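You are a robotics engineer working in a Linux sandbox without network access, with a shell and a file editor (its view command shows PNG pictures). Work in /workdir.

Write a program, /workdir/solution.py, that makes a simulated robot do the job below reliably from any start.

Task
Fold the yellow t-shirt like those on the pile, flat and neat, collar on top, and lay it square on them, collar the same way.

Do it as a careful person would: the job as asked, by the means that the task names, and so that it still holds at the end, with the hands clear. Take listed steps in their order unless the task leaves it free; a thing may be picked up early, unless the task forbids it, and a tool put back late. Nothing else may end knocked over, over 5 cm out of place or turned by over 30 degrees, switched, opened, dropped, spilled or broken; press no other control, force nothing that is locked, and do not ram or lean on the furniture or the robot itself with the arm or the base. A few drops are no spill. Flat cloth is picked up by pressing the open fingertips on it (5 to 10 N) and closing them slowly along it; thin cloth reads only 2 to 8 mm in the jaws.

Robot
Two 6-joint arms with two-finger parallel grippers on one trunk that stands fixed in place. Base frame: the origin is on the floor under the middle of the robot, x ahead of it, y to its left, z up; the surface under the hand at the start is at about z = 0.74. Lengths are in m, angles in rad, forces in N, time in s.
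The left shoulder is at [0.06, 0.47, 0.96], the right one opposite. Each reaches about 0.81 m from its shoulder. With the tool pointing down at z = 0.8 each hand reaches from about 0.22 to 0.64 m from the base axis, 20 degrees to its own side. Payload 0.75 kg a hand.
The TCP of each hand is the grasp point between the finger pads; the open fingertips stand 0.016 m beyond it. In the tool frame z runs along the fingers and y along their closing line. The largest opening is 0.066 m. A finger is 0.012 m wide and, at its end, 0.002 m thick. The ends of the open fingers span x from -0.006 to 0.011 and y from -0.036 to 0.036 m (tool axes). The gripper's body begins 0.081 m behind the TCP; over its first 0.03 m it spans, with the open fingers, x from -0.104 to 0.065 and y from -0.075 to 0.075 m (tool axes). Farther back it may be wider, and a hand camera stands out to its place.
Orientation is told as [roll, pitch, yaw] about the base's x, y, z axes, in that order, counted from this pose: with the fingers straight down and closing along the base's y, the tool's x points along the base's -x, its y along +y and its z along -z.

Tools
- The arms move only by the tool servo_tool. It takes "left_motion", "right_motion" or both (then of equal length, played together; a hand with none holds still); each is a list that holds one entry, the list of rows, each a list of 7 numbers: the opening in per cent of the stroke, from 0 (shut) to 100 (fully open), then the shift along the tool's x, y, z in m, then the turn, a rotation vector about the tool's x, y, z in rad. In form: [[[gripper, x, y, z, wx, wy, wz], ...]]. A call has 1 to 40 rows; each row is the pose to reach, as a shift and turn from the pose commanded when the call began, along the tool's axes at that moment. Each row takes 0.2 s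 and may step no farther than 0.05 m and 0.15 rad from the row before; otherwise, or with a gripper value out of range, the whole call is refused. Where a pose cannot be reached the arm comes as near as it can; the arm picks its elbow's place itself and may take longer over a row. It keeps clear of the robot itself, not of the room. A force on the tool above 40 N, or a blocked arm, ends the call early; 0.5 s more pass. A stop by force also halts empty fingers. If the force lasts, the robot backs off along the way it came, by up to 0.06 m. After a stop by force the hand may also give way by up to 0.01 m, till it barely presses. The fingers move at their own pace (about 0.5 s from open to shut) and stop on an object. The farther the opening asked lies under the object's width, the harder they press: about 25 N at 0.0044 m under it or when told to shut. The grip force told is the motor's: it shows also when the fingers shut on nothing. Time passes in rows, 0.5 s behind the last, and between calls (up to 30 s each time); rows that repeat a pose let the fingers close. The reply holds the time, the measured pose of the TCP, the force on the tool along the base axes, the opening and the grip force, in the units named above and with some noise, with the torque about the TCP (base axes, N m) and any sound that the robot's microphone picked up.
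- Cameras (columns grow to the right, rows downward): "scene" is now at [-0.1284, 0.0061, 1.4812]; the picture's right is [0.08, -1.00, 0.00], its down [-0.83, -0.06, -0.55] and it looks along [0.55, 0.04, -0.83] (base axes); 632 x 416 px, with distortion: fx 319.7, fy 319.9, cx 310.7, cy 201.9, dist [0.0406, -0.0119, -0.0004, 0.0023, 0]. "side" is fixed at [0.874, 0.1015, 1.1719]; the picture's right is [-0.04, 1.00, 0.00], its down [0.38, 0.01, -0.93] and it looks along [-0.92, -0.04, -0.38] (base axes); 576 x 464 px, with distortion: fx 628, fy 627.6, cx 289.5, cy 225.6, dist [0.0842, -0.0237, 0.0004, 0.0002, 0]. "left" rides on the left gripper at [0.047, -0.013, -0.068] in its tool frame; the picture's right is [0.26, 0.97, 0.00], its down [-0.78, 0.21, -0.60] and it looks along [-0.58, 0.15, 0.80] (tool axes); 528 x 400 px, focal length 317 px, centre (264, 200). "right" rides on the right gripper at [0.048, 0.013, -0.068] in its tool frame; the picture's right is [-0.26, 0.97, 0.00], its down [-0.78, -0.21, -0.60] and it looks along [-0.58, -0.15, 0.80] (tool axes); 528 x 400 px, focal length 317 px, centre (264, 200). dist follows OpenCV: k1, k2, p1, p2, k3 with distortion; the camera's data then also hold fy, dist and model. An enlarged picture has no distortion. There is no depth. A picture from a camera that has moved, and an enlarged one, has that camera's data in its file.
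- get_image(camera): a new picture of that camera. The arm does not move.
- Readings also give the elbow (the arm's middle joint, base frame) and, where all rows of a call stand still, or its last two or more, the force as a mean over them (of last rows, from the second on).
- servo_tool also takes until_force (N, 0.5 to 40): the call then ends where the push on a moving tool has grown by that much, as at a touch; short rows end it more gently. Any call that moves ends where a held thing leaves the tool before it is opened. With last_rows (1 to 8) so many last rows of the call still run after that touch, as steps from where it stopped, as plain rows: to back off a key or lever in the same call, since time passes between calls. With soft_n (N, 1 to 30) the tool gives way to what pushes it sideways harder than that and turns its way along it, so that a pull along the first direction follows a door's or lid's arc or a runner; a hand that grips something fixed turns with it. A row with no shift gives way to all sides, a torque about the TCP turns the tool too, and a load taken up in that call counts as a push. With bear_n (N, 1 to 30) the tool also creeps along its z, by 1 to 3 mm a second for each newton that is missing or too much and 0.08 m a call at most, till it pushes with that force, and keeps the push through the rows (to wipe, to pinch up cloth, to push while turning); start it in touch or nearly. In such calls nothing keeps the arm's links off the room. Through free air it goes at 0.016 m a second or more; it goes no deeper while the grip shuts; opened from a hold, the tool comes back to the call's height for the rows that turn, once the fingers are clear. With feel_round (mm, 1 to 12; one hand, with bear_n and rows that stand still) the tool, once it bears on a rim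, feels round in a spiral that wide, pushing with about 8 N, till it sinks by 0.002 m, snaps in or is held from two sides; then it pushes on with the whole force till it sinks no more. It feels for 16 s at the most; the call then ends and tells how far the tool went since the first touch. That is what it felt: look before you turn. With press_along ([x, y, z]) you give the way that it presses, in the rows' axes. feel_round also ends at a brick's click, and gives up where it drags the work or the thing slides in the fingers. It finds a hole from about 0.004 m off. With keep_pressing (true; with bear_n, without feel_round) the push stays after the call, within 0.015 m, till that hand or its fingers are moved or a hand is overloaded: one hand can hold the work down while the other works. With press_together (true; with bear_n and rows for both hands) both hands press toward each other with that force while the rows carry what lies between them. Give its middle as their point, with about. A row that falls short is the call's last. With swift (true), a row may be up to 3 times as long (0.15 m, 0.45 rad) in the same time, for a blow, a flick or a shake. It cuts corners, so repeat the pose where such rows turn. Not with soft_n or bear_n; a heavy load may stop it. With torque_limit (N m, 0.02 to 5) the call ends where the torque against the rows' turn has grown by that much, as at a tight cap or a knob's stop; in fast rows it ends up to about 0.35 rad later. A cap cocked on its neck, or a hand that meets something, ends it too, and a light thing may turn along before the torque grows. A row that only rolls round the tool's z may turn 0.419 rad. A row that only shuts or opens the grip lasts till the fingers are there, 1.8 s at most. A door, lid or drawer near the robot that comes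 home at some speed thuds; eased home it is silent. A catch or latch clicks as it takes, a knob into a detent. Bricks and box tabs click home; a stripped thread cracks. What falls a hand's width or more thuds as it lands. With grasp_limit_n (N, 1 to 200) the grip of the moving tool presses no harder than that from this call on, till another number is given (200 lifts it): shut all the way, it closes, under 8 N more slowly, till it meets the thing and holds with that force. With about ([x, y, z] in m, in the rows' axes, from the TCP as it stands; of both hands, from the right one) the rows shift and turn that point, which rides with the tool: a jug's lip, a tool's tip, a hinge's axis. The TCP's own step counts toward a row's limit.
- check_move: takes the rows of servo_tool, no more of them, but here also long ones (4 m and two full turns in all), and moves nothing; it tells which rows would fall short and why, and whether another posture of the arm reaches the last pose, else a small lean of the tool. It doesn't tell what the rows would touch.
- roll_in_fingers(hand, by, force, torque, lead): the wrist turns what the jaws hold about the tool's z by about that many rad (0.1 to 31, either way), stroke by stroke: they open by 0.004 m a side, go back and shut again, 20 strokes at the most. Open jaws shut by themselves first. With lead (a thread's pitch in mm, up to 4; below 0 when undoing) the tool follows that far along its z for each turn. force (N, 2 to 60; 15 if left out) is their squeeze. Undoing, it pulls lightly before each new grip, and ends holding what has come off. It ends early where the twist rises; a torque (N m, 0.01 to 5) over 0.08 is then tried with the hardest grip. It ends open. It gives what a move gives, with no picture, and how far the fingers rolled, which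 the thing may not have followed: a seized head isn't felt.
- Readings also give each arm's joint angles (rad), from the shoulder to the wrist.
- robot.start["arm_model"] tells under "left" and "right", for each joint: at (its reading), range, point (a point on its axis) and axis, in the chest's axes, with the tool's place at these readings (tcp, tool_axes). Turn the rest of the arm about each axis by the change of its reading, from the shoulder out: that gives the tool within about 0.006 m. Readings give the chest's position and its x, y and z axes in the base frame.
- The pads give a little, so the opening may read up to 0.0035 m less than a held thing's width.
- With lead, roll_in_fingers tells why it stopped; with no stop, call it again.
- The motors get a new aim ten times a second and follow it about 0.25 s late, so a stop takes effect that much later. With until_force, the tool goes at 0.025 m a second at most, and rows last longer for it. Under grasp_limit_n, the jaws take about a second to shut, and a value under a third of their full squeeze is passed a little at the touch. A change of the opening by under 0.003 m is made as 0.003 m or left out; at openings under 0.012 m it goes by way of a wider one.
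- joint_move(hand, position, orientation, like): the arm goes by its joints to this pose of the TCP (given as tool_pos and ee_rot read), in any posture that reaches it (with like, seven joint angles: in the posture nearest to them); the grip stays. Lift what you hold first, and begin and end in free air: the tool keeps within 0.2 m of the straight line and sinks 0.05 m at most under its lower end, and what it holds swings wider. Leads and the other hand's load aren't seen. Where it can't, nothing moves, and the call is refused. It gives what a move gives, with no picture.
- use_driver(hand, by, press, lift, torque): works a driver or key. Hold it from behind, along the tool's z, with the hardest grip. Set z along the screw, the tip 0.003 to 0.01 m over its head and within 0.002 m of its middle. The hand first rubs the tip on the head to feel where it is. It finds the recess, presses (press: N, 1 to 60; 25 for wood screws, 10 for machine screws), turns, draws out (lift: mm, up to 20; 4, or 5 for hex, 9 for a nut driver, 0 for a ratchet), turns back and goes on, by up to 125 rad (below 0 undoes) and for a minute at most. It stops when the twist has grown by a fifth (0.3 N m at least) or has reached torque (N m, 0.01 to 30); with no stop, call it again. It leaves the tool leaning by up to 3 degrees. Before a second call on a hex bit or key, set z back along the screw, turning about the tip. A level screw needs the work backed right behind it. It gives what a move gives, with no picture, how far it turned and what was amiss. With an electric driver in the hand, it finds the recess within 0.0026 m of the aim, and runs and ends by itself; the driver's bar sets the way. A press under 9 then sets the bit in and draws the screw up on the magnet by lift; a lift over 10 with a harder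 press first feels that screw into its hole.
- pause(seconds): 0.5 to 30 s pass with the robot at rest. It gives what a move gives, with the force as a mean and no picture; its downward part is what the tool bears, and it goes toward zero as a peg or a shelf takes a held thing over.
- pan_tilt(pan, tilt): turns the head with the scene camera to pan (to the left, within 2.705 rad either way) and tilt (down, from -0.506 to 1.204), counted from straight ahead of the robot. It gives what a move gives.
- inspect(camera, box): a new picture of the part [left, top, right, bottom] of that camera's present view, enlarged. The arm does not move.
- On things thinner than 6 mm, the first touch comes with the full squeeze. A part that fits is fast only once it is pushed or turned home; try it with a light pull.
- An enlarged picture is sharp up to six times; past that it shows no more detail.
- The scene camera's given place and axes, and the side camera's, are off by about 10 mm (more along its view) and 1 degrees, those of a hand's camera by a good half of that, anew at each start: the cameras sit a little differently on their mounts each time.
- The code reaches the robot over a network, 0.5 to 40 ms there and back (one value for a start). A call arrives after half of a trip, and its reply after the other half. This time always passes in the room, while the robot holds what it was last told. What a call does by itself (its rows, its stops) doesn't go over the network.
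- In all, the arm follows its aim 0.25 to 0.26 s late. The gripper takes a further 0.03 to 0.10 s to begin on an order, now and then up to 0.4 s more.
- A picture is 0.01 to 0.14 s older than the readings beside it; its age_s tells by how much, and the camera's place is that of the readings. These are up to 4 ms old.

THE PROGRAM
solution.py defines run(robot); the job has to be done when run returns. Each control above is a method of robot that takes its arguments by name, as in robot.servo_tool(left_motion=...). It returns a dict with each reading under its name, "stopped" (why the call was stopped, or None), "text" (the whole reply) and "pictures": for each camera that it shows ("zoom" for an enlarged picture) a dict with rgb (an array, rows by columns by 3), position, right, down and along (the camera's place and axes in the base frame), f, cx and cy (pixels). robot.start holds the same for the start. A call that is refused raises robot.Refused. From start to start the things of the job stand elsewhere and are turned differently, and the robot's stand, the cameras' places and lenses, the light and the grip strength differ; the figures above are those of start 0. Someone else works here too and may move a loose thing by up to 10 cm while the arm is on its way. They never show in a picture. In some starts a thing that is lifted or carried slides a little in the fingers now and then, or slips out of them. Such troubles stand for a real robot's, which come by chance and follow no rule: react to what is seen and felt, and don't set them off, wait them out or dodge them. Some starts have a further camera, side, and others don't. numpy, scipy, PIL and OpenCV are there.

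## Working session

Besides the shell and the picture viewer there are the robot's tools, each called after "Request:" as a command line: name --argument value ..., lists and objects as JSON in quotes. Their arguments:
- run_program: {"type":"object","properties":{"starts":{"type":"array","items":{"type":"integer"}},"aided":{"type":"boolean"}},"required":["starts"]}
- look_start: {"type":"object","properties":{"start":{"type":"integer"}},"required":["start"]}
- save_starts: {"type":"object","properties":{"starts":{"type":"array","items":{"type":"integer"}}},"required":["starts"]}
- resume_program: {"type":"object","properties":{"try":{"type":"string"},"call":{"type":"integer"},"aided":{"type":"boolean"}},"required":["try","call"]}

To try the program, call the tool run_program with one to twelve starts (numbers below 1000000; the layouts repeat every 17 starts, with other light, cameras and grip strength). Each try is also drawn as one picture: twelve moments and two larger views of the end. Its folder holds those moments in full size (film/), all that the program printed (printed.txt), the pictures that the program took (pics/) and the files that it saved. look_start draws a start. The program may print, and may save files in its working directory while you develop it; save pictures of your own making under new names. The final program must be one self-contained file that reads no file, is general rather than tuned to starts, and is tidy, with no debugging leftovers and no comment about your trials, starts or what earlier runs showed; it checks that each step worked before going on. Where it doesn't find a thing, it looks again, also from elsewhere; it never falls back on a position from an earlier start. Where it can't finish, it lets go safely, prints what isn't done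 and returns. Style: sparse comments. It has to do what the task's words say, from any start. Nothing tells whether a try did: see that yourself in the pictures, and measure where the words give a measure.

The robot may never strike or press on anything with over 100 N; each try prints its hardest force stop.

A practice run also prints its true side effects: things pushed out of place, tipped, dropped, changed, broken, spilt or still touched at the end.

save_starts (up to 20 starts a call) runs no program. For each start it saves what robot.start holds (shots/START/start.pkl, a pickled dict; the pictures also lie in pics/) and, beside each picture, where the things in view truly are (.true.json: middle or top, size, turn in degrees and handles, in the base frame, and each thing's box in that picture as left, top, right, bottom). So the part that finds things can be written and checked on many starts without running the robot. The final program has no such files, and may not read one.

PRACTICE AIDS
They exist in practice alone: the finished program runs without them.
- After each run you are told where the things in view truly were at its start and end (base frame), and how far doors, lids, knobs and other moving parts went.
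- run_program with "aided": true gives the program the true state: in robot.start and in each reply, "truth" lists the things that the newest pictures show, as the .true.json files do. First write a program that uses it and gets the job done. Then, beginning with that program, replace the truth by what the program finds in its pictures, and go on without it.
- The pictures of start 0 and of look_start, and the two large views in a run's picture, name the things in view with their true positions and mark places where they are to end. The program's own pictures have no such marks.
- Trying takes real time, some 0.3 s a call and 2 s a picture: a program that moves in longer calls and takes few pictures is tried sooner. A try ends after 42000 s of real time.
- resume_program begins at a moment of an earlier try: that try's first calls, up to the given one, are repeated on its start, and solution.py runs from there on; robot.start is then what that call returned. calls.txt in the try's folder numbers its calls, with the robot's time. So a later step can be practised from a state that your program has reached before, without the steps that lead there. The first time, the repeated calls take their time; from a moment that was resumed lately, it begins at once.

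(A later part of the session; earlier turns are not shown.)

```bash
cd /workdir/dev; cat core.py e1.py
```

```text
import numpy as np, cv2, time, json
from scipy.optimize import least_squares
from scipy.spatial import cKDTree
from scipy.spatial.transform import Rotation as Rot

HANDS = ('left', 'right')
SIDE = {'left': 1.0, 'right': -1.0}
DOWN = np.diag([-1.0, 1.0, -1.0])
TABLE = 0.74
A = lambda *v: np.array(v, float)


def unit(v):
    v = np.asarray(v, float)
    return v / (np.linalg.norm(v) + 1e-12)


def heading(v):
    return np.arctan2(v[1], v[0])


def way(angle):
    return A(np.cos(angle), np.sin(angle))


def wrap(angle):
    return (angle + np.pi) % (2 * np.pi) - np.pi


def turn(v):
    return Rot.from_rotvec(v).as_matrix()


def tool(yaw=0.0, lean=(0.0, 0.0)):
    """Fingers down, turned by yaw, then their tips leaned toward the level vector lean (rad)."""
    return turn([lean[1], -lean[0], 0]) @ turn([0, 0, yaw]) @ DOWN


def edge_tool(h, yaw, tilt, roll=0.0):
    """Fingers tilted from the hand's own side across the heading yaw, one above the other unless rolled."""
    return tool(yaw + roll, tilt * way(yaw - SIDE[h] * np.pi / 2))


def project(cam, pts):
    q = np.asarray(pts, float) - cam['position']
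    z = q @ cam['along']
    x, y = q @ cam['right'] / z, q @ cam['down'] / z
    if cam.get('dist') is not None:
        k1, k2, p1, p2, k3 = cam['dist']
        r = np.minimum(x * x + y * y, 2.5)
        g = 1 + r * (k1 + r * (k2 + r * k3))
        x, y = x * g + 2 * p1 * x * y + p2 * (r + 2 * x * x), y * g + p1 * (r + 2 * y * y) + 2 * p2 * x * y
    return np.stack([cam['f'] * x + cam['cx'], cam.get('fy', cam['f']) * y + cam['cy']], -1)


def rays(cam, px):
    px = np.asarray(px, float)
    K = np.array([[cam['f'], 0, cam['cx']], [0, cam.get('fy', cam['f']), cam['cy']], [0, 0, 1]])
    d = cam.get('dist')
    n = cv2.undistortPoints(px.reshape(-1, 1, 2), K, None if d is None else np.asarray(d, float)).reshape(px.shape)
    return n[..., :1] * cam['right'] + n[..., 1:] * cam['down'] + cam['along']


def on_plane(cam, px, z):
    d = rays(cam, px)
    return cam['position'] + d * ((z - cam['position'][2]) / d[..., 2:])


def slack(h, p, R):
    """How far (m) the wrist stays inside the arm's reach at this tool pose."""
    w = p - 0.2 * R[:, 2] - A(0.06, 0.47 * SIDE[h], 0.96)
    droop = max(0.0, 0.16 - np.arctan2(w[2], np.hypot(w[0], w[1])))
    return min(0.588, 0.6 * np.cos(droop)) - np.linalg.norm(w)


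def outward(h, p):
    return unit(p[:2] - A(0.06, 0.47 * SIDE[h]))


def in_reach(h, p, R):
    """R, leaned away from the shoulder by as little as brings p into reach."""
    if slack(h, p, R) >= 0:
        return R
    out = unit(p - A(0.06, 0.47 * SIDE[h], 0.96))
    axis = unit(np.cross(R[:, 2], out))
    lo, hi = 0.0, np.arccos(np.clip(R[:, 2] @ out, -1, 1))
    for _ in range(12):
        mid = (lo + hi) / 2
        lo, hi = (lo, mid) if slack(h, p, turn(axis * mid) @ R) >= 0 else (mid, hi)
    return turn(axis * hi) @ R


BODY = np.array([[0.075, 0.03, -0.055], [0.075, -0.03, -0.055], [-0.104, 0.03, -0.081], [-0.104, -0.03, -0.081],
                 [0.02, 0.075, -0.081], [0.02, -0.075, -0.081], [-0.04, 0.075, -0.081], [-0.04, -0.075, -0.081],
                 [0, 0.04, 0.016], [0, -0.04, 0.016]])


def platform_gap(p, R):
    q = p + BODY @ R.T
    return np.maximum(q[:, 0] - 0.185, q[:, 2] - 0.845).min()


def pinch_pose(h, xy, yaw, z=TABLE, least_lean=0.0):
    """TCP pose with both fingertips level on xy, turned as nearly to yaw as the reach allows, and its margin."""
    home = heading(outward(h, xy))
    yaw = home + (yaw - home + np.pi / 2) % np.pi - np.pi / 2
    best = None
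    for dy in sorted(np.arange(-2.4, 2.41, 0.08), key=abs):
        y = yaw + dy
        if abs(y - home) > 1.9 or (best and best[0] < abs(dy)):
            continue
        for lean in np.arange(least_lean, 0.76, 0.05) if least_lean else sorted(np.arange(-0.45, 0.76, 0.05), key=abs):
            R = tool(y, lean * way(y))
            p = A(xy[0], xy[1], z + 0.008 * abs(np.sin(lean))) - 0.016 * R[:, 2]
            s = min(slack(h, p, R), slack(h, p + A(0, 0, 0.05), R), platform_gap(p, R))
            cost = abs(dy) + abs(lean) * 0.8 + 100 * max(0, -s)
            if best is None or cost < best[0]:
                best = (cost, p, R, s)
            if s >= 0:
                break
    return best[1:]


def pinch_yaw(h, xy, yaw):
    R = pinch_pose(h, xy, yaw)[1]
    return heading([R[1, 1], -R[0, 1]])


class Arms:
    def __init__(self, robot):
        self.robot = robot
        self.r = robot.start
        self.cmd = {h: self.pose(h) for h in HANDS}
        self.grip = {h: 100.0 if self.r[h + '_width'] > 0.012 else 0.0 for h in HANDS}

    def pose(self, h):
        return np.array(self.r[h + '_tool_pos']), Rot.from_euler('xyz', self.r[h + '_ee_rot']).as_matrix() @ DOWN

    def pos(self, h):
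        return np.array(self.r[h + '_tool_pos'])

    def play(self, paths, **kw):
        """paths: hand -> equally long lists of (position, rotation, opening)."""
        while all(paths.values()):
            rows = {h: np.array([[g, *self.cmd[h][1].T @ (p - self.cmd[h][0]), *Rot.from_matrix(self.cmd[h][1].T @ R).as_rotvec()]
                                 for p, R, g in path[:40]]) for h, path in paths.items()}
            n = min(np.r_[np.linalg.norm(r[:, 4:], axis=1) > 2.6, True].argmax() for r in rows.values())
            began = self.r['t']
            self.r = self.robot.servo_tool(**{h + '_motion': [r[:n].tolist()] for h, r in rows.items()}, **kw)
            for h, path in paths.items():
                self.cmd[h], self.grip[h] = path[n - 1][:2], path[n - 1][2]
            paths = {h: path[n:] for h, path in paths.items()}
            if self.r['t'] - began < 0.2 * n + 0.45 and not self.r['stopped']: log('SHORT', n, self.r['t'] - began, self.r['text'], [k for k in self.r])  #D
            if self.r['stopped']:
                for h in paths:
                    self.cmd[h] = self.pose(h)
                return False
        return True

    def go(self, legs, step=0.047, **kw):
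        """legs: list of {hand: (position, rotation, opening)}; None keeps a value. A leg may hold 'step' or 'rows'."""
        if isinstance(legs, dict):
            legs = [legs]
        hands = [h for h in HANDS if any(h in leg for leg in legs)]
        now = {h: (*self.cmd[h], self.grip[h]) for h in hands}
        paths = {h: [] for h in hands}
        spin = 0.42 if kw.get('swift') else 0.14
        for leg in legs:
            to = {h: tuple(n if v is None else v for v, n in zip((*leg.get(h, ()), None, None, None), now[h])) for h in hands}
            w = {h: Rot.from_matrix(now[h][1].T @ to[h][1]).as_rotvec() for h in hands}

            def at(h, t):
                p = now[h][0] + t * (to[h][0] - now[h][0])
                return p, in_reach(h, p, now[h][1] @ turn(t * w[h])), now[h][2] + t * (to[h][2] - now[h][2])

            ts = np.linspace(0, 1, 25)
            cost = np.full(24, leg.get('rows', 1) / 24.0)
            for h in hands:
                fine = [at(h, t) for t in ts]
                fine[0] = now[h]
                ang = Rot.from_matrix([u[1].T @ v[1] for u, v in zip(fine, fine[1:])]).magnitude()
                cost = np.maximum(cost, np.maximum(ang / leg.get('spin', spin), np.linalg.norm(to[h][0] - now[h][0]) / 24 / leg.get('step', step)))
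            total = np.r_[0, np.cumsum(cost)]
            n = int(np.ceil(total[-1] - 1e-6))
            for h in hands:
                for t in np.interp(np.arange(1, n + 1) / n * total[-1], total, ts):
                    p, R, g = at(h, t)
                    last = paths[h][-1][1] if paths[h] else self.cmd[h][1]
                    v = Rot.from_matrix(last.T @ R).as_rotvec()
                    if np.linalg.norm(v) > spin * 1.05:
                        R = last @ turn(unit(v) * spin * 1.05)
                    paths[h].append((p, R, g))
            now = {h: paths[h][-1] for h in hands}
        return self.play(paths, **kw)


CENTRES={0: [0.356, 0.144], 1: [0.31, 0.058], 2: [0.432, 0.026], 3: [0.407, 0.064], 4: [0.335, 0.037], 5: [0.369, -0.013], 6: [0.37, 0.004], 7: [0.435, 0.064], 8: [0.367, -0.008], 9: [0.437, 0.112], 10: [0.408, 0.106], 11: [0.479, 0.067], 12: [0.42, 0.076], 13: [0.43, 0.149], 14: [0.363, 0.149], 15: [0.389, 0.153], 16: [0.478, 0.121]}
def layout(robot):
    c=shirt(robot.start)['centre']
    return min(CENTRES,key=lambda s:np.hypot(CENTRES[s][0]-c[0],CENTRES[s][1]-c[1]))
def shirt(r):
    return next((t for t in r.get('truth',[]) if 'own_corners' in t),None)
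def st(a,tag='',hands=HANDS):
    r=a.r; print('%s t=%.1f real=%.0f'%(tag,r['t'],time.time()-T0),r['stopped'] or '',[l for l in r['text'].split('\n') if l.split(':')[0] not in r or 'sound' in l] or '')
    for h in hands: print('    ',h[0],r[h+'_tool_pos'],'err',((a.pos(h)-a.cmd[h][0])*1000).round().astype(int),'rerr %.2f'%Rot.from_matrix(a.pose(h)[1].T@a.cmd[h][1]).magnitude(),'F',r[h+'_force'],'w',r[h+'_width'],r[h+'_finger_force'])
def tr(r):
    t=shirt(r)
    if t: print('     truth',t['own_corners'],'neck',t['neck'],'open',t['lies_open'],'top',t['top_z'],[(q['centre'][:2],q['yaw']) for q in r['truth'] if 'folded' in q['name']])
    return t
def snap(robot,*cams):
    for c in cams: r=robot.get_image(camera=c) if isinstance(c,str) else robot.inspect(camera='scene',box=c)
    return tr(r)
T0=time.time()
import pickle,sys,builtins
LOG=open('log.txt','w',buffering=1)
def log(*a): builtins.print(*a,file=LOG)
_st,_tr=st,tr
def _redir(f):
    def g(*a,**k):
        so=sys.stdout; sys.stdout=LOG
        try: return f(*a,**k)
        finally: sys.stdout=so
    return g
st,tr=_redir(_st),_redir(_tr)
N=[0]
def shot(job,tag):
    N[0]+=1; r=job.robot.inspect(camera='scene',box=[150,40,560,330]); tr(r)
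    cv2.imwrite('v%02d_%s.jpg'%(N[0],tag),r['pictures']['zoom']['rgb'][:,:,::-1])
    if 'side' in job.robot.start.get('pictures',{}):
        cv2.imwrite('w%02d_%s.jpg'%(N[0],tag),job.robot.get_image(camera='side')['pictures']['side']['rgb'][:,:,::-1])
    log('v%02d_%s'%(N[0],tag))
def keep(job,view,tag,marks=()):
    N[0]+=1; name='v%02d_%s'%(N[0],tag)
    R=job.robot.check_move(left_motion=[[[50,0,0,0,0,0,0]]]); T=tr(R)
    cv2.imwrite(name+'_raw.png',view.im[:,:,::-1].astype(np.uint8))
    json.dump({'truth':T,'all':R.get('truth'),'marks':[list(map(float,m)) for m in marks],'fix':job.eyes.fix.tolist()},open(name+'.json','w'))
    log(name,'area %.4f'%view.area)
    return T
def hand_shot(job,h,tag):
    N[0]+=1
    cv2.imwrite('h%02d_%s_%s.jpg'%(N[0],tag,h),job.robot.get_image(camera=h)['pictures'][h]['rgb'][:,:,::-1])
```

```bash
cd /workdir/dev; cat planb.py r1.py
```

```text
def edge_poses(job, xy, z, yaw, span, tilt, roll, skew):
    return {h: job.place(h, xy + SIDE[h] * span / 2 * way(yaw + np.pi / 2), z, edge_tool(h, yaw + skew * SIDE[h], tilt, roll * SIDE[h])) for h in HANDS}


def side_edges(view, frame, station):
    return {h: frame(A(station, -SIDE[h] * reach_out(view, frame, h, station - 0.01, station + 0.01))) for h in HANDS}


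def close(job, tag, hands=HANDS):
    N[0] += 1
    mid = np.mean([job.arms.pos(h) for h in hands], 0)
    cam = job.eyes.zoom([mid + A(0.12, 0.2, 0.03), mid + A(-0.16, -0.18, -0.06)], 4)
    cv2.imwrite('z%02d_%s.jpg' % (N[0], tag), cam['rgb'][:, :, ::-1])


def fold_half(self, view, frame, nip=(0.04, 0.42, 0.008), high=0.1, over=0.03, taut=-0.012, down=0.055):
    u, v = frame.local(view.edge).T
    back, yaw = -way(frame.angle), wrap(frame.angle + np.pi)
    collar = u[abs(v) < 0.075].max()
    station = min(collar - down, frame.local(A(0.275, frame.origin[1]))[0])
    edges = side_edges(view, frame, station)
    self.nip({h: (edges[h], way(yaw - SIDE[h] * np.pi / 2), TABLE) for h in HANDS}, *nip)
    close(self, 'nipped')
    mid, span = (edges['left'] + edges['right']) / 2, np.linalg.norm(edges['left'] - edges['right']) + taut
    def leg(xy, z, t, less=0.0):
        return {**edge_poses(self, xy, TABLE + z, yaw, span - less, 0.9 + 0.1 * t, 2.75 * t, 0.15 * t), 'spin': 0.25}
    self.carry([leg(mid + x * back, z, t, less) for x, z, t, less in ((0.02, 0.055, 0.12, 0.012), (0.08, 0.9 * high, 0.4, 0), (0.17, high, 0.65, 0))], step=0.04, swift=True)
    close(self, 'raised')
    u, v = frame.local(self.look('raised').edge).T
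    end = np.median(u[(abs(v) < 0.05) & (u < u.min() + 0.04)])
    rim = v[u < end + 0.05]
    goal = frame(A(end - over + collar - station, (rim.min() + rim.max()) / 4))
    log('hem end', round(end, 3), 'goal', goal.round(3), 'from', mid.round(3), 'span', round(span, 3))
    self.carry([leg(mid + x * (goal - mid), z, t) for x, z, t in ((0.75, 0.85 * high, 0.87), (0.97, 0.055, 1.0))] + [{**leg(goal, 0.026, 1.0), 'step': 0.025}], step=0.035, swift=True)
    self.look('landed', TABLE + 0.02)
    close(self, 'landed')
    self.unclasp(0.036)


def staging(pile):
    """How far from the robot the folded shirt best lies to be drawn onto the pile."""
    return min(np.arange(0.36, 0.62, 0.02), key=lambda x: tow_path(Frame(A(x, 0), 0), A(-0.01, 0.015 - FOLDED[1] / 2), pile.frame)[0])


def draw_near(self, view, frame, size, x):
    u, v = frame.local(view.edge).T
    inward = way(frame.angle)
    self.nip({'right': (frame(A(u[abs(v) < 0.01].min(), 0)), inward, TABLE)}, 0.048, 0.5, 0.014)
    start, R = self.tip('right'), tool(self.yaw['right'], 0.6 * inward)
    self.carry({'right': self.place('right', start - 0.05 * inward, TABLE + 0.08, R)}, step=0.03)
    close(self, 'foldup', ('right',))
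    self.carry([{'right': self.place('right', start - d * inward, TABLE + z, R)} for d, z in ((0.11, 0.03), (frame.origin[0] - x, 0.022))], step=0.03)
    close(self, 'near', ('right',))
    self.unclasp(0.04)


def tow(self, view, frame, size, goal, height=0.036, tilt=0.9, station=-0.01, nip=(0.056, 0.45, 0.014)):
    edge = A(station, -reach_out(view, frame, 'left', station - 0.008, station + 0.008))
    self.nip({'right': (frame(edge), way(frame.angle + np.pi / 2), TABLE)}, *nip)
    hold = edge + A(0, 0.015)
    cost, frames = tow_path(frame, hold, goal)
    log('tow', hold.round(3), 'cost', round(cost, 2), 'to', round(np.degrees(frames[-1].angle)), 'want', round(np.degrees(goal.angle)), 'tip', frame.local(self.tip('right')).round(3))
    yaw = self.yaw['right'] - frame.angle
    def pose(f, z):
        return f(hold), z, tool(yaw + f.angle, tilt * way(f.angle + np.pi / 2))
    legs = []
    for f in frames[2::2]:
        gone, left = np.linalg.norm(f(hold) - frame(hold)), np.linalg.norm(f(hold) - goal(hold))
        top = PILE_TOP + 0.036 + (height - 0.036) * np.clip(left / 0.1 - 0.3, 0, 1)
        legs.append({'right': self.place('right', *pose(f, min(top, TABLE + 0.035 + 0.8 * gone)))})
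    for part in legs[:3], legs[3:5], legs[5:7]:
        self.carry(list(part), step=0.03)
        close(self, 'towing', ('right',))
    self.carry(legs[7:], step=0.025)
    self.set_down({'right': pose(frames[-1], PILE_TOP + 0.028)})
    close(self, 'there', ('right',))
    self.unclasp()


def resumed(robot, fix):
    job = Job.__new__(Job)
    job.robot, job.arms, job.yaw, job.held = robot, Arms(robot), {h: 0.0 for h in HANDS}, ()
    job.eyes = Eyes(robot)
    job.eyes.fix = np.array(fix)
    job.eyes.find_table()
    job.pile = job.eyes.pile(0.775)
    return job


FIX43 = [-0.00734, -0.0043, 0.0181, 0.001137, -0.009238, 0.004275, 0.000508, -0.00204, -0.00011, 0.002544]


def run(robot):
    job = resumed(robot, FIX43)
    frame = Frame((0.265, 0.002), np.radians(-178.8))
    try:
        fold_half(job, job.look('sides'), frame)
        draw_near(job, *job.bundle(0.0, TABLE + 0.017), staging(job.pile))
        tow(job, *job.bundle(0.0, TABLE + 0.017), job.pile.frame, 0.06)
        job.bundle(job.pile.frame.angle, PILE_TOP + 0.016)
    except Setback as why:
        log('FAILED', why)
        shot(job, 'failed')
```

```bash
cd /workdir/dev; cat see.py shape.py
```

```text
RES, X_TOP, Y_LEFT, ROWS, COLS = 0.002, 0.95, 0.75, 400, 760


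def to_xy(px):
    px = np.asarray(px, float)
    return np.stack([X_TOP - px[..., 1] * RES, Y_LEFT - px[..., 0] * RES], -1)


def to_px(xy):
    xy = np.asarray(xy, float)
    return np.stack([(Y_LEFT - xy[..., 1]) / RES, (X_TOP - xy[..., 0]) / RES], -1)


def lift(xy, z):
    xy = np.asarray(xy, float)
    return np.concatenate([xy[..., :2], np.full(xy.shape[:-1] + (1,), float(z))], -1)


GRID = to_xy(np.stack(np.meshgrid(np.arange(COLS), np.arange(ROWS)), -1))


def disc(r):
    return cv2.getStructuringElement(cv2.MORPH_ELLIPSE, (2 * r + 1, 2 * r + 1))


def opened(mask, r):
    return cv2.morphologyEx(mask.astype(np.uint8), cv2.MORPH_OPEN, disc(r)) > 0


def near_to(mask, r):
    return cv2.dilate(mask.astype(np.uint8), disc(r)) > 0


def top_view(cam, z):
    uv = project(cam, lift(GRID, z)).astype(np.float32)
    return cv2.remap(cam['rgb'], uv[..., 0], uv[..., 1], cv2.INTER_LINEAR).astype(np.float32)


def colours(im):
    """Masks of what is warm-coloured, yellow and green in a picture, and its ratio of green to red."""
    r, g, b = np.moveaxis(cv2.GaussianBlur(im, (0, 0), 0.8) + 1, -1, 0)
    chroma = 3 * ((r + g) / 2 - b) / (r + g + b)
    lit = r + g + b > 70
    warm = lit & (chroma > 0.33)
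    return warm, warm & (chroma > 0.5) & (g > 0.68 * r) & (g < 0.98 * r), warm & (g > 1.03 * r), g / r


def biggest(mask, weight=None):
    n, lab = cv2.connectedComponents(mask.astype(np.uint8))
    score = np.bincount(lab.ravel(), (mask if weight is None else weight & mask).ravel(), n)
    return (lab == score.argmax()) & mask


def filled(mask, most=1500):
    n, lab, stats, _ = cv2.connectedComponentsWithStats((~mask).astype(np.uint8), connectivity=4)
    return mask | (stats[:, 4] < most)[lab]


def hull(mask):
    return cv2.fillConvexPoly(np.zeros(mask.shape, np.uint8), cv2.convexHull(cv2.findNonZero(mask.astype(np.uint8))), 1) > 0


def outline(mask):
    return to_xy(max(cv2.findContours(mask.astype(np.uint8), cv2.RETR_EXTERNAL, cv2.CHAIN_APPROX_NONE)[0], key=len)[:, 0])


def sample(img, xy):
    q = np.round(to_px(xy)).astype(int)
    return img[np.clip(q[..., 1], 0, ROWS - 1), np.clip(q[..., 0], 0, COLS - 1)]


def fingertip(cam, p, R):
    """Pixel of the shut fingers' tip, seen against a lighter ground."""
    v = cv2.GaussianBlur(cam['rgb'].astype(np.float32), (0, 0), 1.0).max(2)
    dark = cv2.morphologyEx((v < 0.62 * np.percentile(v, 60)).astype(np.uint8), cv2.MORPH_OPEN, disc(2))
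    lab = cv2.connectedComponents(dark)[1]
    u, w = project(cam, p - 0.09 * R[:, 2]).astype(int)
    near = lab[max(w - 30, 0):max(w + 30, 1), max(u - 60, 0):max(u + 60, 1)]
    if not near.any():
        return None
    q = np.argwhere(lab == np.bincount(near[near > 0]).argmax())[:, ::-1].astype(float)
    s = q @ unit(project(cam, p) - project(cam, p - 0.05 * R[:, 2]))
    return q[s > s.max() - 2].mean(0)


def reaches(h, xy):
    return (np.linalg.norm(xy - A(0.06, 0.47 * SIDE[h]), axis=-1) < 0.675) & (xy[..., 0] > 0.215)


class View:
    """The table seen from above, with the yellow shirt picked out."""

    def __init__(self, im, table):
        self.im = im
        warm, self.yellow, self.green, hue = colours(im)
        near = cv2.morphologyEx((self.yellow & table).astype(np.uint8), cv2.MORPH_OPEN, disc(2))
        near = cv2.morphologyEx(near, cv2.MORPH_CLOSE, disc(30)) | cv2.dilate(near, disc(3))
        cloth = warm & table & ((near > 0) | ~self.green)
        self.mask = filled(biggest(cv2.morphologyEx(cloth.astype(np.uint8), cv2.MORPH_OPEN, disc(1)) > 0, self.yellow))
        self.area = self.mask.sum() * RES ** 2
        if self.area > 0.004:
            self.print = opened(self.mask & (hue < np.median(hue[self.mask]) - 0.12), 3)
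            self.points = GRID[self.mask]
            self.centre = self.points.mean(0)
            self.edge = outline(self.mask)
            slope = sample(np.dstack(np.gradient(cv2.GaussianBlur(self.mask.astype(np.float32), (0, 0), 3))), self.edge)
            self.normal = slope / (np.linalg.norm(slope, axis=1, keepdims=True) + 1e-9)
            self.depth = cv2.distanceTransform(self.mask.astype(np.uint8), cv2.DIST_L2, 5) * RES

    def hold(self, h, xy, inset=0.014, yaw=None, half=0.0):
        """The nearest point that the hand reaches, inset inside the outline, with cloth under both fingertips."""
        side = half * way((yaw or 0.0) + np.pi / 2)
        room = np.minimum(sample(self.depth, self.points + side), sample(self.depth, self.points - side))
        lack = np.maximum(inset - self.depth[self.mask], 0) + np.maximum(0.004 - room, 0)
        return self.points[np.argmin(np.linalg.norm(self.points - xy, axis=1) + 30 * lack + 9 * ~reaches(h, self.points))]

    def outward(self, xy):
        near = np.linalg.norm(self.points - xy, axis=1)
        return unit(xy - self.points[near < near.min() + 0.05].mean(0))

    def farthest(self, xy):
        return self.edge[np.linalg.norm(self.edge - xy, axis=1).argmax()]

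    def nearest(self, xy):
        return self.edge[np.linalg.norm(self.edge - xy, axis=1).argmin()]

    def tips(self):
        """Corners of the outline as (sharpness, point, outward direction), sharpest first."""
        cover = cv2.filter2D(self.mask.astype(np.float32), -1, disc(20) / np.float32(disc(20).sum()))
        sharp = 0.5 - sample(cover, self.edge)
        out = []
        for i in np.argsort(-sharp):
            p = self.edge[i]
            if sharp[i] < 0.07:
                break
            if all(np.linalg.norm(p - q[1]) > 0.035 for q in out):
                out.append((sharp[i], p, unit(p - self.points[np.linalg.norm(self.points - p, axis=1) < 0.04].mean(0))))
        return out


class Eyes:
    def __init__(self, robot):
        self.robot = robot
        self.fix = np.zeros(10)
        robot.pan_tilt(pan=0.0, tilt=0.87)
        self.wide = robot.get_image(camera='scene')['pictures']['scene']
        self.table = np.ones((ROWS, COLS), bool)

    def fixed(self, cam, fix=None):
        fix = self.fix if fix is None else fix
        return {**cam, 'position': cam['position'] + fix[:3], **{k: turn(fix[3:6]) @ cam[k] for k in ('right', 'down', 'along')}}

    def offset(self, h):
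        return self.fix[6:8] if h == 'left' else self.fix[8:10]

    def whole(self):
        self.wide = self.robot.get_image(camera='scene')['pictures']['scene']
        return self.fixed(self.wide)

    def zoom(self, pts, margin=12):
        """Enlarged picture that takes in these points of space."""
        uv = project(self.fixed(self.wide), pts)
        h, w = self.wide['rgb'].shape[:2]
        lo, hi = np.maximum(uv.min(0) - margin, 0), np.minimum(uv.max(0) + margin, (w, h))
        return self.robot.inspect(camera='scene', box=[int(v) for v in (*lo, *hi)])['pictures']['zoom']

    def find_table(self):
        im = top_view(self.whole(), TABLE)
        ground = np.median(im[(GRID[..., 0] > 0.3) & (GRID[..., 0] < 0.8) & (abs(GRID[..., 1]) < 0.5)], 0)
        like = np.linalg.norm(im / (im.sum(2, keepdims=True) + 1) - ground / ground.sum(), axis=2) < 0.045
        like = biggest(cv2.morphologyEx((like & (im.sum(2) > 0.5 * ground.sum())).astype(np.uint8), cv2.MORPH_OPEN, disc(5)) > 0)
        self.table = near_to(hull(like), 3)
        band = like & (GRID[..., 0] > 0.3) & (GRID[..., 0] < 0.7)
        self.left_edge = float(np.median([GRID[r, band[r], 1].max() for r in np.nonzero(band.any(1))[0]]))

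    def calibrate(self, seen):
        """Fits the camera's mounting error and each hand's offset to sightings (hand, picture, tip, pixel)."""
        def misfit(x):
            d = [(on_plane(self.fixed(cam, x), px, tip[2]) - tip)[:2] - (x[6:8] if h == 'left' else x[8:10]) for h, cam, tip, px in seen]
            return np.r_[np.ravel(d) / 0.002, x[:3] / 0.012, x[3:6] / 0.02, x[6:] / 0.003]
        self.fix = least_squares(misfit, np.zeros(10), loss='soft_l1', x_scale=0.01).x
        return np.linalg.norm(misfit(self.fix)[:-10].reshape(-1, 2), axis=1) * 0.002

    def shirt(self, z=TABLE + 0.006):
        view = View(top_view(self.whole(), z), self.table)
        if view.area > 0.004:
            view = View(top_view(self.fixed(self.zoom(lift(view.edge, z), 16)), z), self.table)
        return view

    def over_table(self, z):
        """Where things of this height are seen against the table."""
        eye = self.fixed(self.wide)['position']
        behind = eye[:2] + (GRID - eye[:2]) * (eye[2] - TABLE) / (eye[2] - z)
        return sample(~near_to(~self.table, 8), behind) & (GRID[..., 0] > 0.205) & (GRID[..., 0] < 0.85)

    def pile(self, z):
        table = self.over_table(z)
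        pile = Pile(top_view(self.whole(), z), table, z)
        if pile.found:
            closer = Pile(top_view(self.fixed(self.zoom(lift(pile.corners, z), 16)), z), table, z)
            pile = closer if closer.found else pile
        return pile


# Half the outline of the shirt lying flat: along it from the back of the neck, and across it.
NECK, COLLAR, SHOULDER, CUFF_TOP, CUFF_LOW, ARMPIT, HEM = HALF = A(
    [0, 0], [0.013, 0.053], [-0.033, 0.137], [-0.104, 0.249], [-0.188, 0.195], [-0.175, 0.16], [-0.415, 0.158])
SHAPE = np.vstack([HALF, HALF[:0:-1] * (1, -1)])


def traced(corners, gap=0.012):
    """Points along a polygon that runs anticlockwise, and their outward normals."""
    points, normals = [], []
    for a, b in zip(corners, np.roll(corners, -1, 0)):
        n = max(1, round(np.linalg.norm(b - a) / gap))
        points += [a + (b - a) * (k + 0.5) / n for k in range(n)]
        normals += [unit(A(b[1] - a[1], a[0] - b[0]))] * n
    return np.array(points), np.array(normals)


RIM, RIM_OUT = traced(SHAPE)
TOP, BOTTOM = RIM[:, 0] > -0.24, RIM[:, 0] < -0.29
SHOULDERS = (RIM[:, 0] > -0.065) & (abs(RIM[:, 1]) < 0.185)
YOKE = (RIM[:, 0] > -0.04) & (abs(RIM[:, 1]) < 0.11)


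def spin(angle):
    return A([np.cos(angle), -np.sin(angle)], [np.sin(angle), np.cos(angle)])


class Frame:
    """A place and direction on the table."""

    def __init__(self, origin, angle):
        self.origin, self.angle = np.asarray(origin, float), float(wrap(angle))

    def __call__(self, local):
        return self.origin + np.asarray(local, float) @ spin(self.angle).T

    def local(self, xy):
        return (np.asarray(xy, float) - self.origin) @ spin(self.angle)


class Match:
    """The pose in which a part of the flat shirt's outline best fits the outline that is seen."""

    def __init__(self, view, part, guess=None):
        self.view = view
        self.tree = cKDTree(np.c_[view.edge, 0.02 * view.normal])
        guesses = [Frame(guess(A(u, 0)), guess.angle) for u in (0, -0.01, -0.02)] if guess else self.guesses(part)
        self.frame = max((self.refined(f, part) for f in guesses), key=lambda f: self.near(f)[0][part].sum())
        self.fit = self.near(self.frame)[0]
        self.score = self.fit[part].mean()

    def guesses(self, part):
        found, view = [], self.view
        edge, normal = view.edge[::3], view.normal[::3]
        for angle in np.arange(0, 2 * np.pi, 0.1):
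            i, j = np.nonzero(RIM_OUT[part] @ spin(angle).T @ normal.T > 0.93)
            cell = np.floor((edge[j] - (RIM[part] @ spin(angle).T)[i] - view.centre) / 0.008 + 80).astype(int).clip(0, 159)
            votes = cv2.GaussianBlur(np.bincount(cell @ (160, 1), minlength=160 * 160).reshape(160, 160).astype(np.float32), (0, 0), 1)
            found.append((votes.max(), Frame(view.centre + (np.array(divmod(votes.argmax(), 160)) - 79.5) * 0.008, angle)))
        return [frame for _, frame in sorted(found, key=lambda f: -f[0])[:14]]

    def near(self, frame):
        gap, j = self.tree.query(np.c_[frame(RIM), 0.02 * RIM_OUT @ spin(frame.angle).T])
        return np.exp(-(gap / 0.014) ** 4), self.view.edge[j]

    def refined(self, frame, part):
        for _ in range(8):
            weight, seen = self.near(frame)
            weight = np.sqrt(weight * part)
            miss = ((frame.local(seen) - RIM) * RIM_OUT).sum(1)
            rate = np.c_[RIM_OUT, RIM[:, 0] * RIM_OUT[:, 1] - RIM[:, 1] * RIM_OUT[:, 0]] * weight[:, None]
            move = np.linalg.solve(rate.T @ rate + np.diag([0.3, 0.3, 0.01]), rate.T @ (miss * weight))
            frame = Frame(frame(move[:2]), frame.angle + move[2])
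        return frame


class Pile:
    """The top shirt of the pile: its frame points from its middle to its collar."""

    def __init__(self, im, table, z):
        self.z = z
        warm = colours(im)[0]
        red = im[..., 0]
        pale = table & ~warm & (im.min(2) > 0.62 * im.max(2)) & (red > 0.6 * np.percentile(red[table & ~warm], 99.5))
        pale = biggest(opened(pale, 4))
        self.found = pale.sum() * RES ** 2 > 0.012
        if self.found:
            self.mask = hull(biggest(opened(table & ~warm & (red > 0.7 * np.median(red[pale])), 1), pale))
            self.frame, self.size = rectangle(self.mask)
            mark = self.frame.local(GRID[warm & self.mask])
            self.found = len(mark) > 100 and self.size.min() > 0.14 and self.size.max() < 0.3
        if self.found:
            if mark[:, 0].mean() > 0:
                self.frame = Frame(self.frame.origin, self.frame.angle + np.pi)
            self.corners = self.frame(BOX * self.size)

    def gap(self, xy):
        return np.linalg.norm(np.maximum(abs(self.frame.local(xy)) - self.size / 2, 0), axis=-1)


BOX = A([0.5, 0.5], [-0.5, 0.5], [-0.5, -0.5], [0.5, -0.5])


def rectangle(mask, about=None):
    """Frame and size of the rectangle that an area fills; it points along the longer side, or nearest to about."""
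    points = GRID[mask]
    angles = np.arange(-np.pi / 2, np.pi / 2, 0.01) if about is None else about + np.arange(-0.75, 0.75, 0.01)
    spans = np.array([np.diff(np.percentile(points[::3] @ spin(a), (2, 98), axis=0), axis=0)[0] for a in angles])
    angle = angles[np.argmin(spans.prod(1) + (about is None) * (spans[:, 0] < spans[:, 1]))]
    lo, hi = np.percentile(points @ spin(angle), (0.2, 99.8), axis=0)
    return Frame(spin(angle) @ (lo + hi) / 2, angle), hi - lo + 2 * RES


def tow_path(frame, hold, goal):
    """The curve along which the point hold of a folded shirt best brings it to the frame goal.

    Gives its cost and the frames on the way. The shirt trails behind that point as a cart does."""
    start, end = frame(hold), goal(hold)
    chord, radius = end - start, np.linalg.norm(hold)
    t = np.linspace(0, 1, 21)[:, None]
    plans = []
    for bow in np.arange(-0.5, 0.51, 0.05):
        path = start + t * chord + 2 * t * (1 - t) * bow * A(-chord[1], chord[0])
        frames, strain = [frame], 0.0
        for a, b in zip(path, path[1:]):
            steer = wrap(heading(b - a) - frames[-1].angle - heading(hold))
            angle = frames[-1].angle + np.linalg.norm(b - a) * np.sin(steer) / (radius + 0.0085 / radius)
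            strain += steer ** 2 / 20
            frames.append(Frame(b - spin(angle) @ hold, angle))
        plans.append((abs(wrap(frames[-1].angle - goal.angle)) + 0.5 * strain, frames))
    return min(plans, key=lambda p: p[0])
```

```bash
cd /workdir/dev; cat act.py
```

```text
UP = A(0, 0, 1)
PARK = {'left': A(0.29, 0.42, 1.08), 'right': A(0.29, -0.5, 1.08)}
STROKE = 0.00066


class Setback(Exception):
    """A step has not worked."""


def low_pose(h, xy, z, R):
    """Pose with the fingertips at xy and z, or as little higher as keeps the gripper clear."""
    for rise in np.arange(0, 0.1, 0.003):
        p = lift(xy, z + rise) - 0.016 * in_reach(h, lift(xy, z + rise + 0.012), R)[:, 2]
        lean = in_reach(h, p, R)
        if (p + BODY[:8] @ lean.T)[:, 2].min() > TABLE + 0.012 and platform_gap(p, lean) > -0.008:
            break
    return p, lean


def give(h, p, R):
    """How far the arm yields to an upward force, in m per N; it is stiffer where the fingers point away from it."""
    return np.linalg.norm(p[:2] - A(0.06, 0.47 * SIDE[h])) ** 2 / (250 + 280 * max(0.0, R[:2, 2] @ outward(h, p)))


def nearest_yaw(h, xy, yaw):
    """Of the two yaws that close along the same line, the one that twists the wrist less."""
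    home = heading(outward(h, xy))
    return home + (yaw - home + np.pi / 2) % np.pi - np.pi / 2


class Hands:
    """Picking up, carrying and laying down cloth."""

    def __init__(self, robot):
        self.robot = robot
        self.arms = Arms(robot)
        self.yaw = {h: 0.0 for h in HANDS}
        self.held = ()
        self.park(0)
        self.eyes = Eyes(robot)

    def park(self, opening=None, hands=HANDS):
        a = self.arms
        for step in (0.12, 0.06, 0.03):
            rise = {}
            for h in hands:
                p, R = a.cmd[h]
                rise[h] = (lift(p[:2] - np.clip(0.04 - slack(h, p, R), 0, 0.04) * outward(h, p), max(p[2], 0.87)),)
            if a.go([{**rise, 'step': step / 2}, {h: (PARK[h], tool(), opening) for h in hands}], step=step, swift=True):
                return
            st(a, 'PARK STOP')  #D

    def calibrate(self):
        a, eyes, seen = self.arms, self.eyes, []
        for x, y in ((0.3, 0.36), (0.58, 0.4), (0.57, 0.2), (0.33, 0.1)):
            a.go({h: (A(x, SIDE[h] * y - (0.1 if h == 'right' else 0), 0.875), tool(), 0) for h in HANDS}, step=0.08, swift=True)
            a.go({h: (a.cmd[h][0] - 0.015 * UP,) for h in HANDS})
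            for h in HANDS:
                p, R = a.pose(h)
                cam = eyes.zoom([p + A(0, 0.1, -0.05), p + A(0, -0.1, -0.05), p + 0.12 * UP])
                px, tip = fingertip(cam, p, R), p + R @ A(0.003, 0, 0.016)
                if px is not None and np.linalg.norm(on_plane(cam, px, tip[2]) - tip) < 0.06:
                    seen.append((h, cam, tip, px))
        misfit = eyes.calibrate(seen)
        log('calibration', (misfit * 1000).round(1), (eyes.fix * 1000).round())  #D
        self.park(60)
        eyes.find_table()

    def tip(self, h):
        p, R = self.arms.pose(h)
        return (p + 0.016 * R[:, 2])[:2] + self.eyes.offset(h)

    def lag(self, h):
        return (self.arms.pos(h) - self.arms.cmd[h][0]).clip(-0.02, 0.02)

    def empty(self, h):
        return self.arms.r[h + '_width'] < 0.0006

    def place(self, h, xy, z, R=None):
        return low_pose(h, xy - self.eyes.offset(h), z, tool(self.yaw[h]) if R is None else R)

    def carry(self, legs, **kw):
        a = self.arms
        if not a.go(legs, **kw):
            st(a, 'STOP')  #D
            raise Setback('a move was stopped')
        if any(self.empty(h) for h in self.held):
            st(a, 'LOST')  #D
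            raise Setback('the cloth slipped')

    def touch_down(self, poses, opening, force=10.5, hover=0.04, again=False):
        """Brings the open hands down on poses (hand -> (position, rotation)); gives the positions that press with the force."""
        a = self.arms
        above = [] if again else [{h: (p + (hover + 0.07) * UP, R, opening / STROKE) for h, (p, R) in poses.items()}]
        self.carry(above + [{**{h: (p + hover * UP, R, opening / STROKE) for h, (p, R) in poses.items()}, 'step': 0.04}], step=0.1, swift=True)
        soft = {h: give(h, *poses[h]) for h in poses}
        aim = {h: p - self.lag(h) * (1, 1, 0) - 0.8 * force * soft[h] * UP for h, (p, R) in poses.items()}
        for _ in range(6):
            self.carry({h: (aim[h],) for h in poses}, step=0.025)
            st(a, 'down', poses)  #D
            felt = {h: a.r[h + '_force'][2] for h in poses}
            for h in poses:
                aim[h] = aim[h] - (max(force - felt[h], -10) * soft[h] + 0.003 * (felt[h] < 4.5)) * UP
            if min(felt.values()) > max(force - 3.5, 5.0):
                break
        return aim

    def pinch(self, holds, toward, opening=0.036, hover=0.04, rise=0.04, lean=0.0):
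        """holds: hand -> (point, yaw). Presses the open fingertips on the cloth there and shuts them.

        A hand that comes up empty tries again a little nearer to the point toward."""
        a = self.arms
        for attempt in range(3):
            poses = {h: pinch_pose(h, xy - self.eyes.offset(h), yaw, TABLE, lean)[:2] for h, (xy, yaw) in holds.items()}
            for h, (p, R) in poses.items():
                home = heading(outward(h, p))
                self.yaw[h] = home + wrap(heading([R[1, 1], -R[0, 1]]) - home)
            aim = self.touch_down(poses, opening, 10.5 + 1.5 * attempt, hover, attempt > 0)
            top = {h: lift(aim[h], a.pos(h)[2] + rise + 0.01) for h in poses}
            a.go([{h: (aim[h],) for h in poses}] + [{h: (aim[h] + 0.0012 * k * UP, None, 0) for h in poses} for k in (-1, 0, -1, 0, 1)] +
                 [{h: (top[h],) for h in poses}])
            st(a, 'shut', poses)  #D
            self.held = tuple(h for h in HANDS if (h in self.held or h in poses) and not self.empty(h))
            holds = {h: (xy + 0.007 * unit(toward - xy), yaw) for h, (xy, yaw) in holds.items() if self.empty(h)}
            if not holds:
                return
        raise Setback('the fingers came up empty')

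    def nip(self, holds, opening, tilt, thick):
        """holds: hand -> (point on an edge, level direction into the cloth, height of the ground).

        One finger pins the cloth while the other sweeps the edge, with all its layers, up against it."""
        a, poses, across = self.arms, {}, {}
        for h, (xy, inward, z) in holds.items():
            self.yaw[h] = nearest_yaw(h, xy, heading(inward) + np.pi / 2)
            foot = lift(xy - self.eyes.offset(h) - 0.009 * inward, z)
            R = in_reach(h, foot + lift(0.6 * opening * inward, 0.02), tool(self.yaw[h], tilt * inward))
            across[h] = R[:, 1] * np.sign(R[:2, 1] @ inward)
            poses[h] = foot + (opening / 2 + 0.002) * across[h] - 0.016 * R[:, 2], R
        aim = self.touch_down(poses, opening, 8.5, 0.045)
        legs = [{h: (aim[h],) for h in poses}]
        for width in np.linspace(opening, 0, 8)[1:]:
            rise = max(0.0, thick - width)
            legs.append({h: (aim[h] + (opening - width) / 2 * across[h] * (1, 1, -1) + rise * (across[h][2] + 0.5) * UP, None, width / STROKE)
                         for h in poses})
        legs += [{h: (legs[-1][h][0] + z * UP,) for h in poses} for z in (0.0012, 0.0024, 0.0036, 0.025)]
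        self.held = tuple(poses)
        self.carry(legs)
        st(a, 'nipped', poses)  #D

    def unclasp(self, opening=0.04):
        """Opens the upper fingers and draws the lower ones out from under the cloth."""
        a, hands = self.arms, self.held
        self.held = ()
        wide, clear = {}, {}
        for h in hands:
            p, R = a.cmd[h]
            wide[h] = (p + 0.45 * opening * R[:, 1] * np.sign(R[2, 1]), None, opening / STROKE)
            clear[h] = (wide[h][0] - 0.05 * lift(unit(R[:2, 2]), 0) + 0.008 * UP,)
        a.go([{**wide, 'rows': 3}, {**clear, 'rows': 3}, {h: (clear[h][0] + 0.04 * UP,) for h in hands}])
        self.park(60)

    def let_go(self, opening=60, away=None, hands=None):
        a = self.arms
        hands = hands or self.held or HANDS
        self.held = tuple(h for h in self.held if h not in hands)
        a.go([{h: (None, None, opening) for h in hands},
              {h: (a.cmd[h][0] + lift((away or {}).get(h, A(0, 0)), 0.04),) for h in hands}])
        self.park(60, hands if self.held else HANDS)

    def set_down(self, goals):
        """Brings the fingertips to goals (hand -> (point, height, rotation)), making up for the arms' lag."""
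        self.carry({h: self.place(h, xy - 0.7 * self.lag(h)[:2].clip(-0.012, 0.012), z - 0.004, R) for h, (xy, z, R) in goals.items()}, step=0.02)
        for h, (xy, z, R) in goals.items(): log('   set down', h, 'off', ((self.tip(h) - xy) * 1000).round(), 'z', self.arms.pos(h)[2])  #D

    def pair(self, mid, z, span, turned=0.0):
        across = way(turned + np.pi / 2)
        legs = {}
        for h in HANDS:
            xy = mid + SIDE[h] * span / 2 * across
            out = outward(h, xy)
            R = tool(heading(out) + np.clip(self.yaw[h] + turned - heading(out), -2.0, 2.0), max(0.0, 2.5 * (z - 1.0)) * out)
            legs[h] = self.place(h, xy, z, R) if z < 0.83 else (lift(xy, z) - 0.016 * R[:, 2], R)
        return legs

    def hold_up(self, mid, z, limit):
        """Lifts what both hands hold and draws it taut between them; gives the span."""
        line = self.tip('left') - self.tip('right')
        span = np.linalg.norm(line)
        for h in HANDS:
            self.yaw[h] -= wrap(heading(line) - np.pi / 2)
        self.carry(self.pair(mid, z, span), step=0.07, swift=True)
        while True:
            got = np.linalg.norm(self.tip('left') - self.eyes.offset('left') - self.tip('right') + self.eyes.offset('right'))
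            log('   span %.3f got %.3f' % (span, got))  #D
            if span - got > 0.018 or span >= limit - 0.008:
                return got
            span = min(span + 0.035, limit)
            self.carry(self.pair(mid, z, span))


def trail(start, end, top, bottom):
    """Way down for the hand of a hanging cloth, so that the cloth lies out taut from start toward end."""
    return [(start + s * (end - start), bottom + h * (top - bottom)) for s, h in ((0.34, 0.72), (0.66, 0.42), (0.89, 0.16), (1.0, 0.0))]
```

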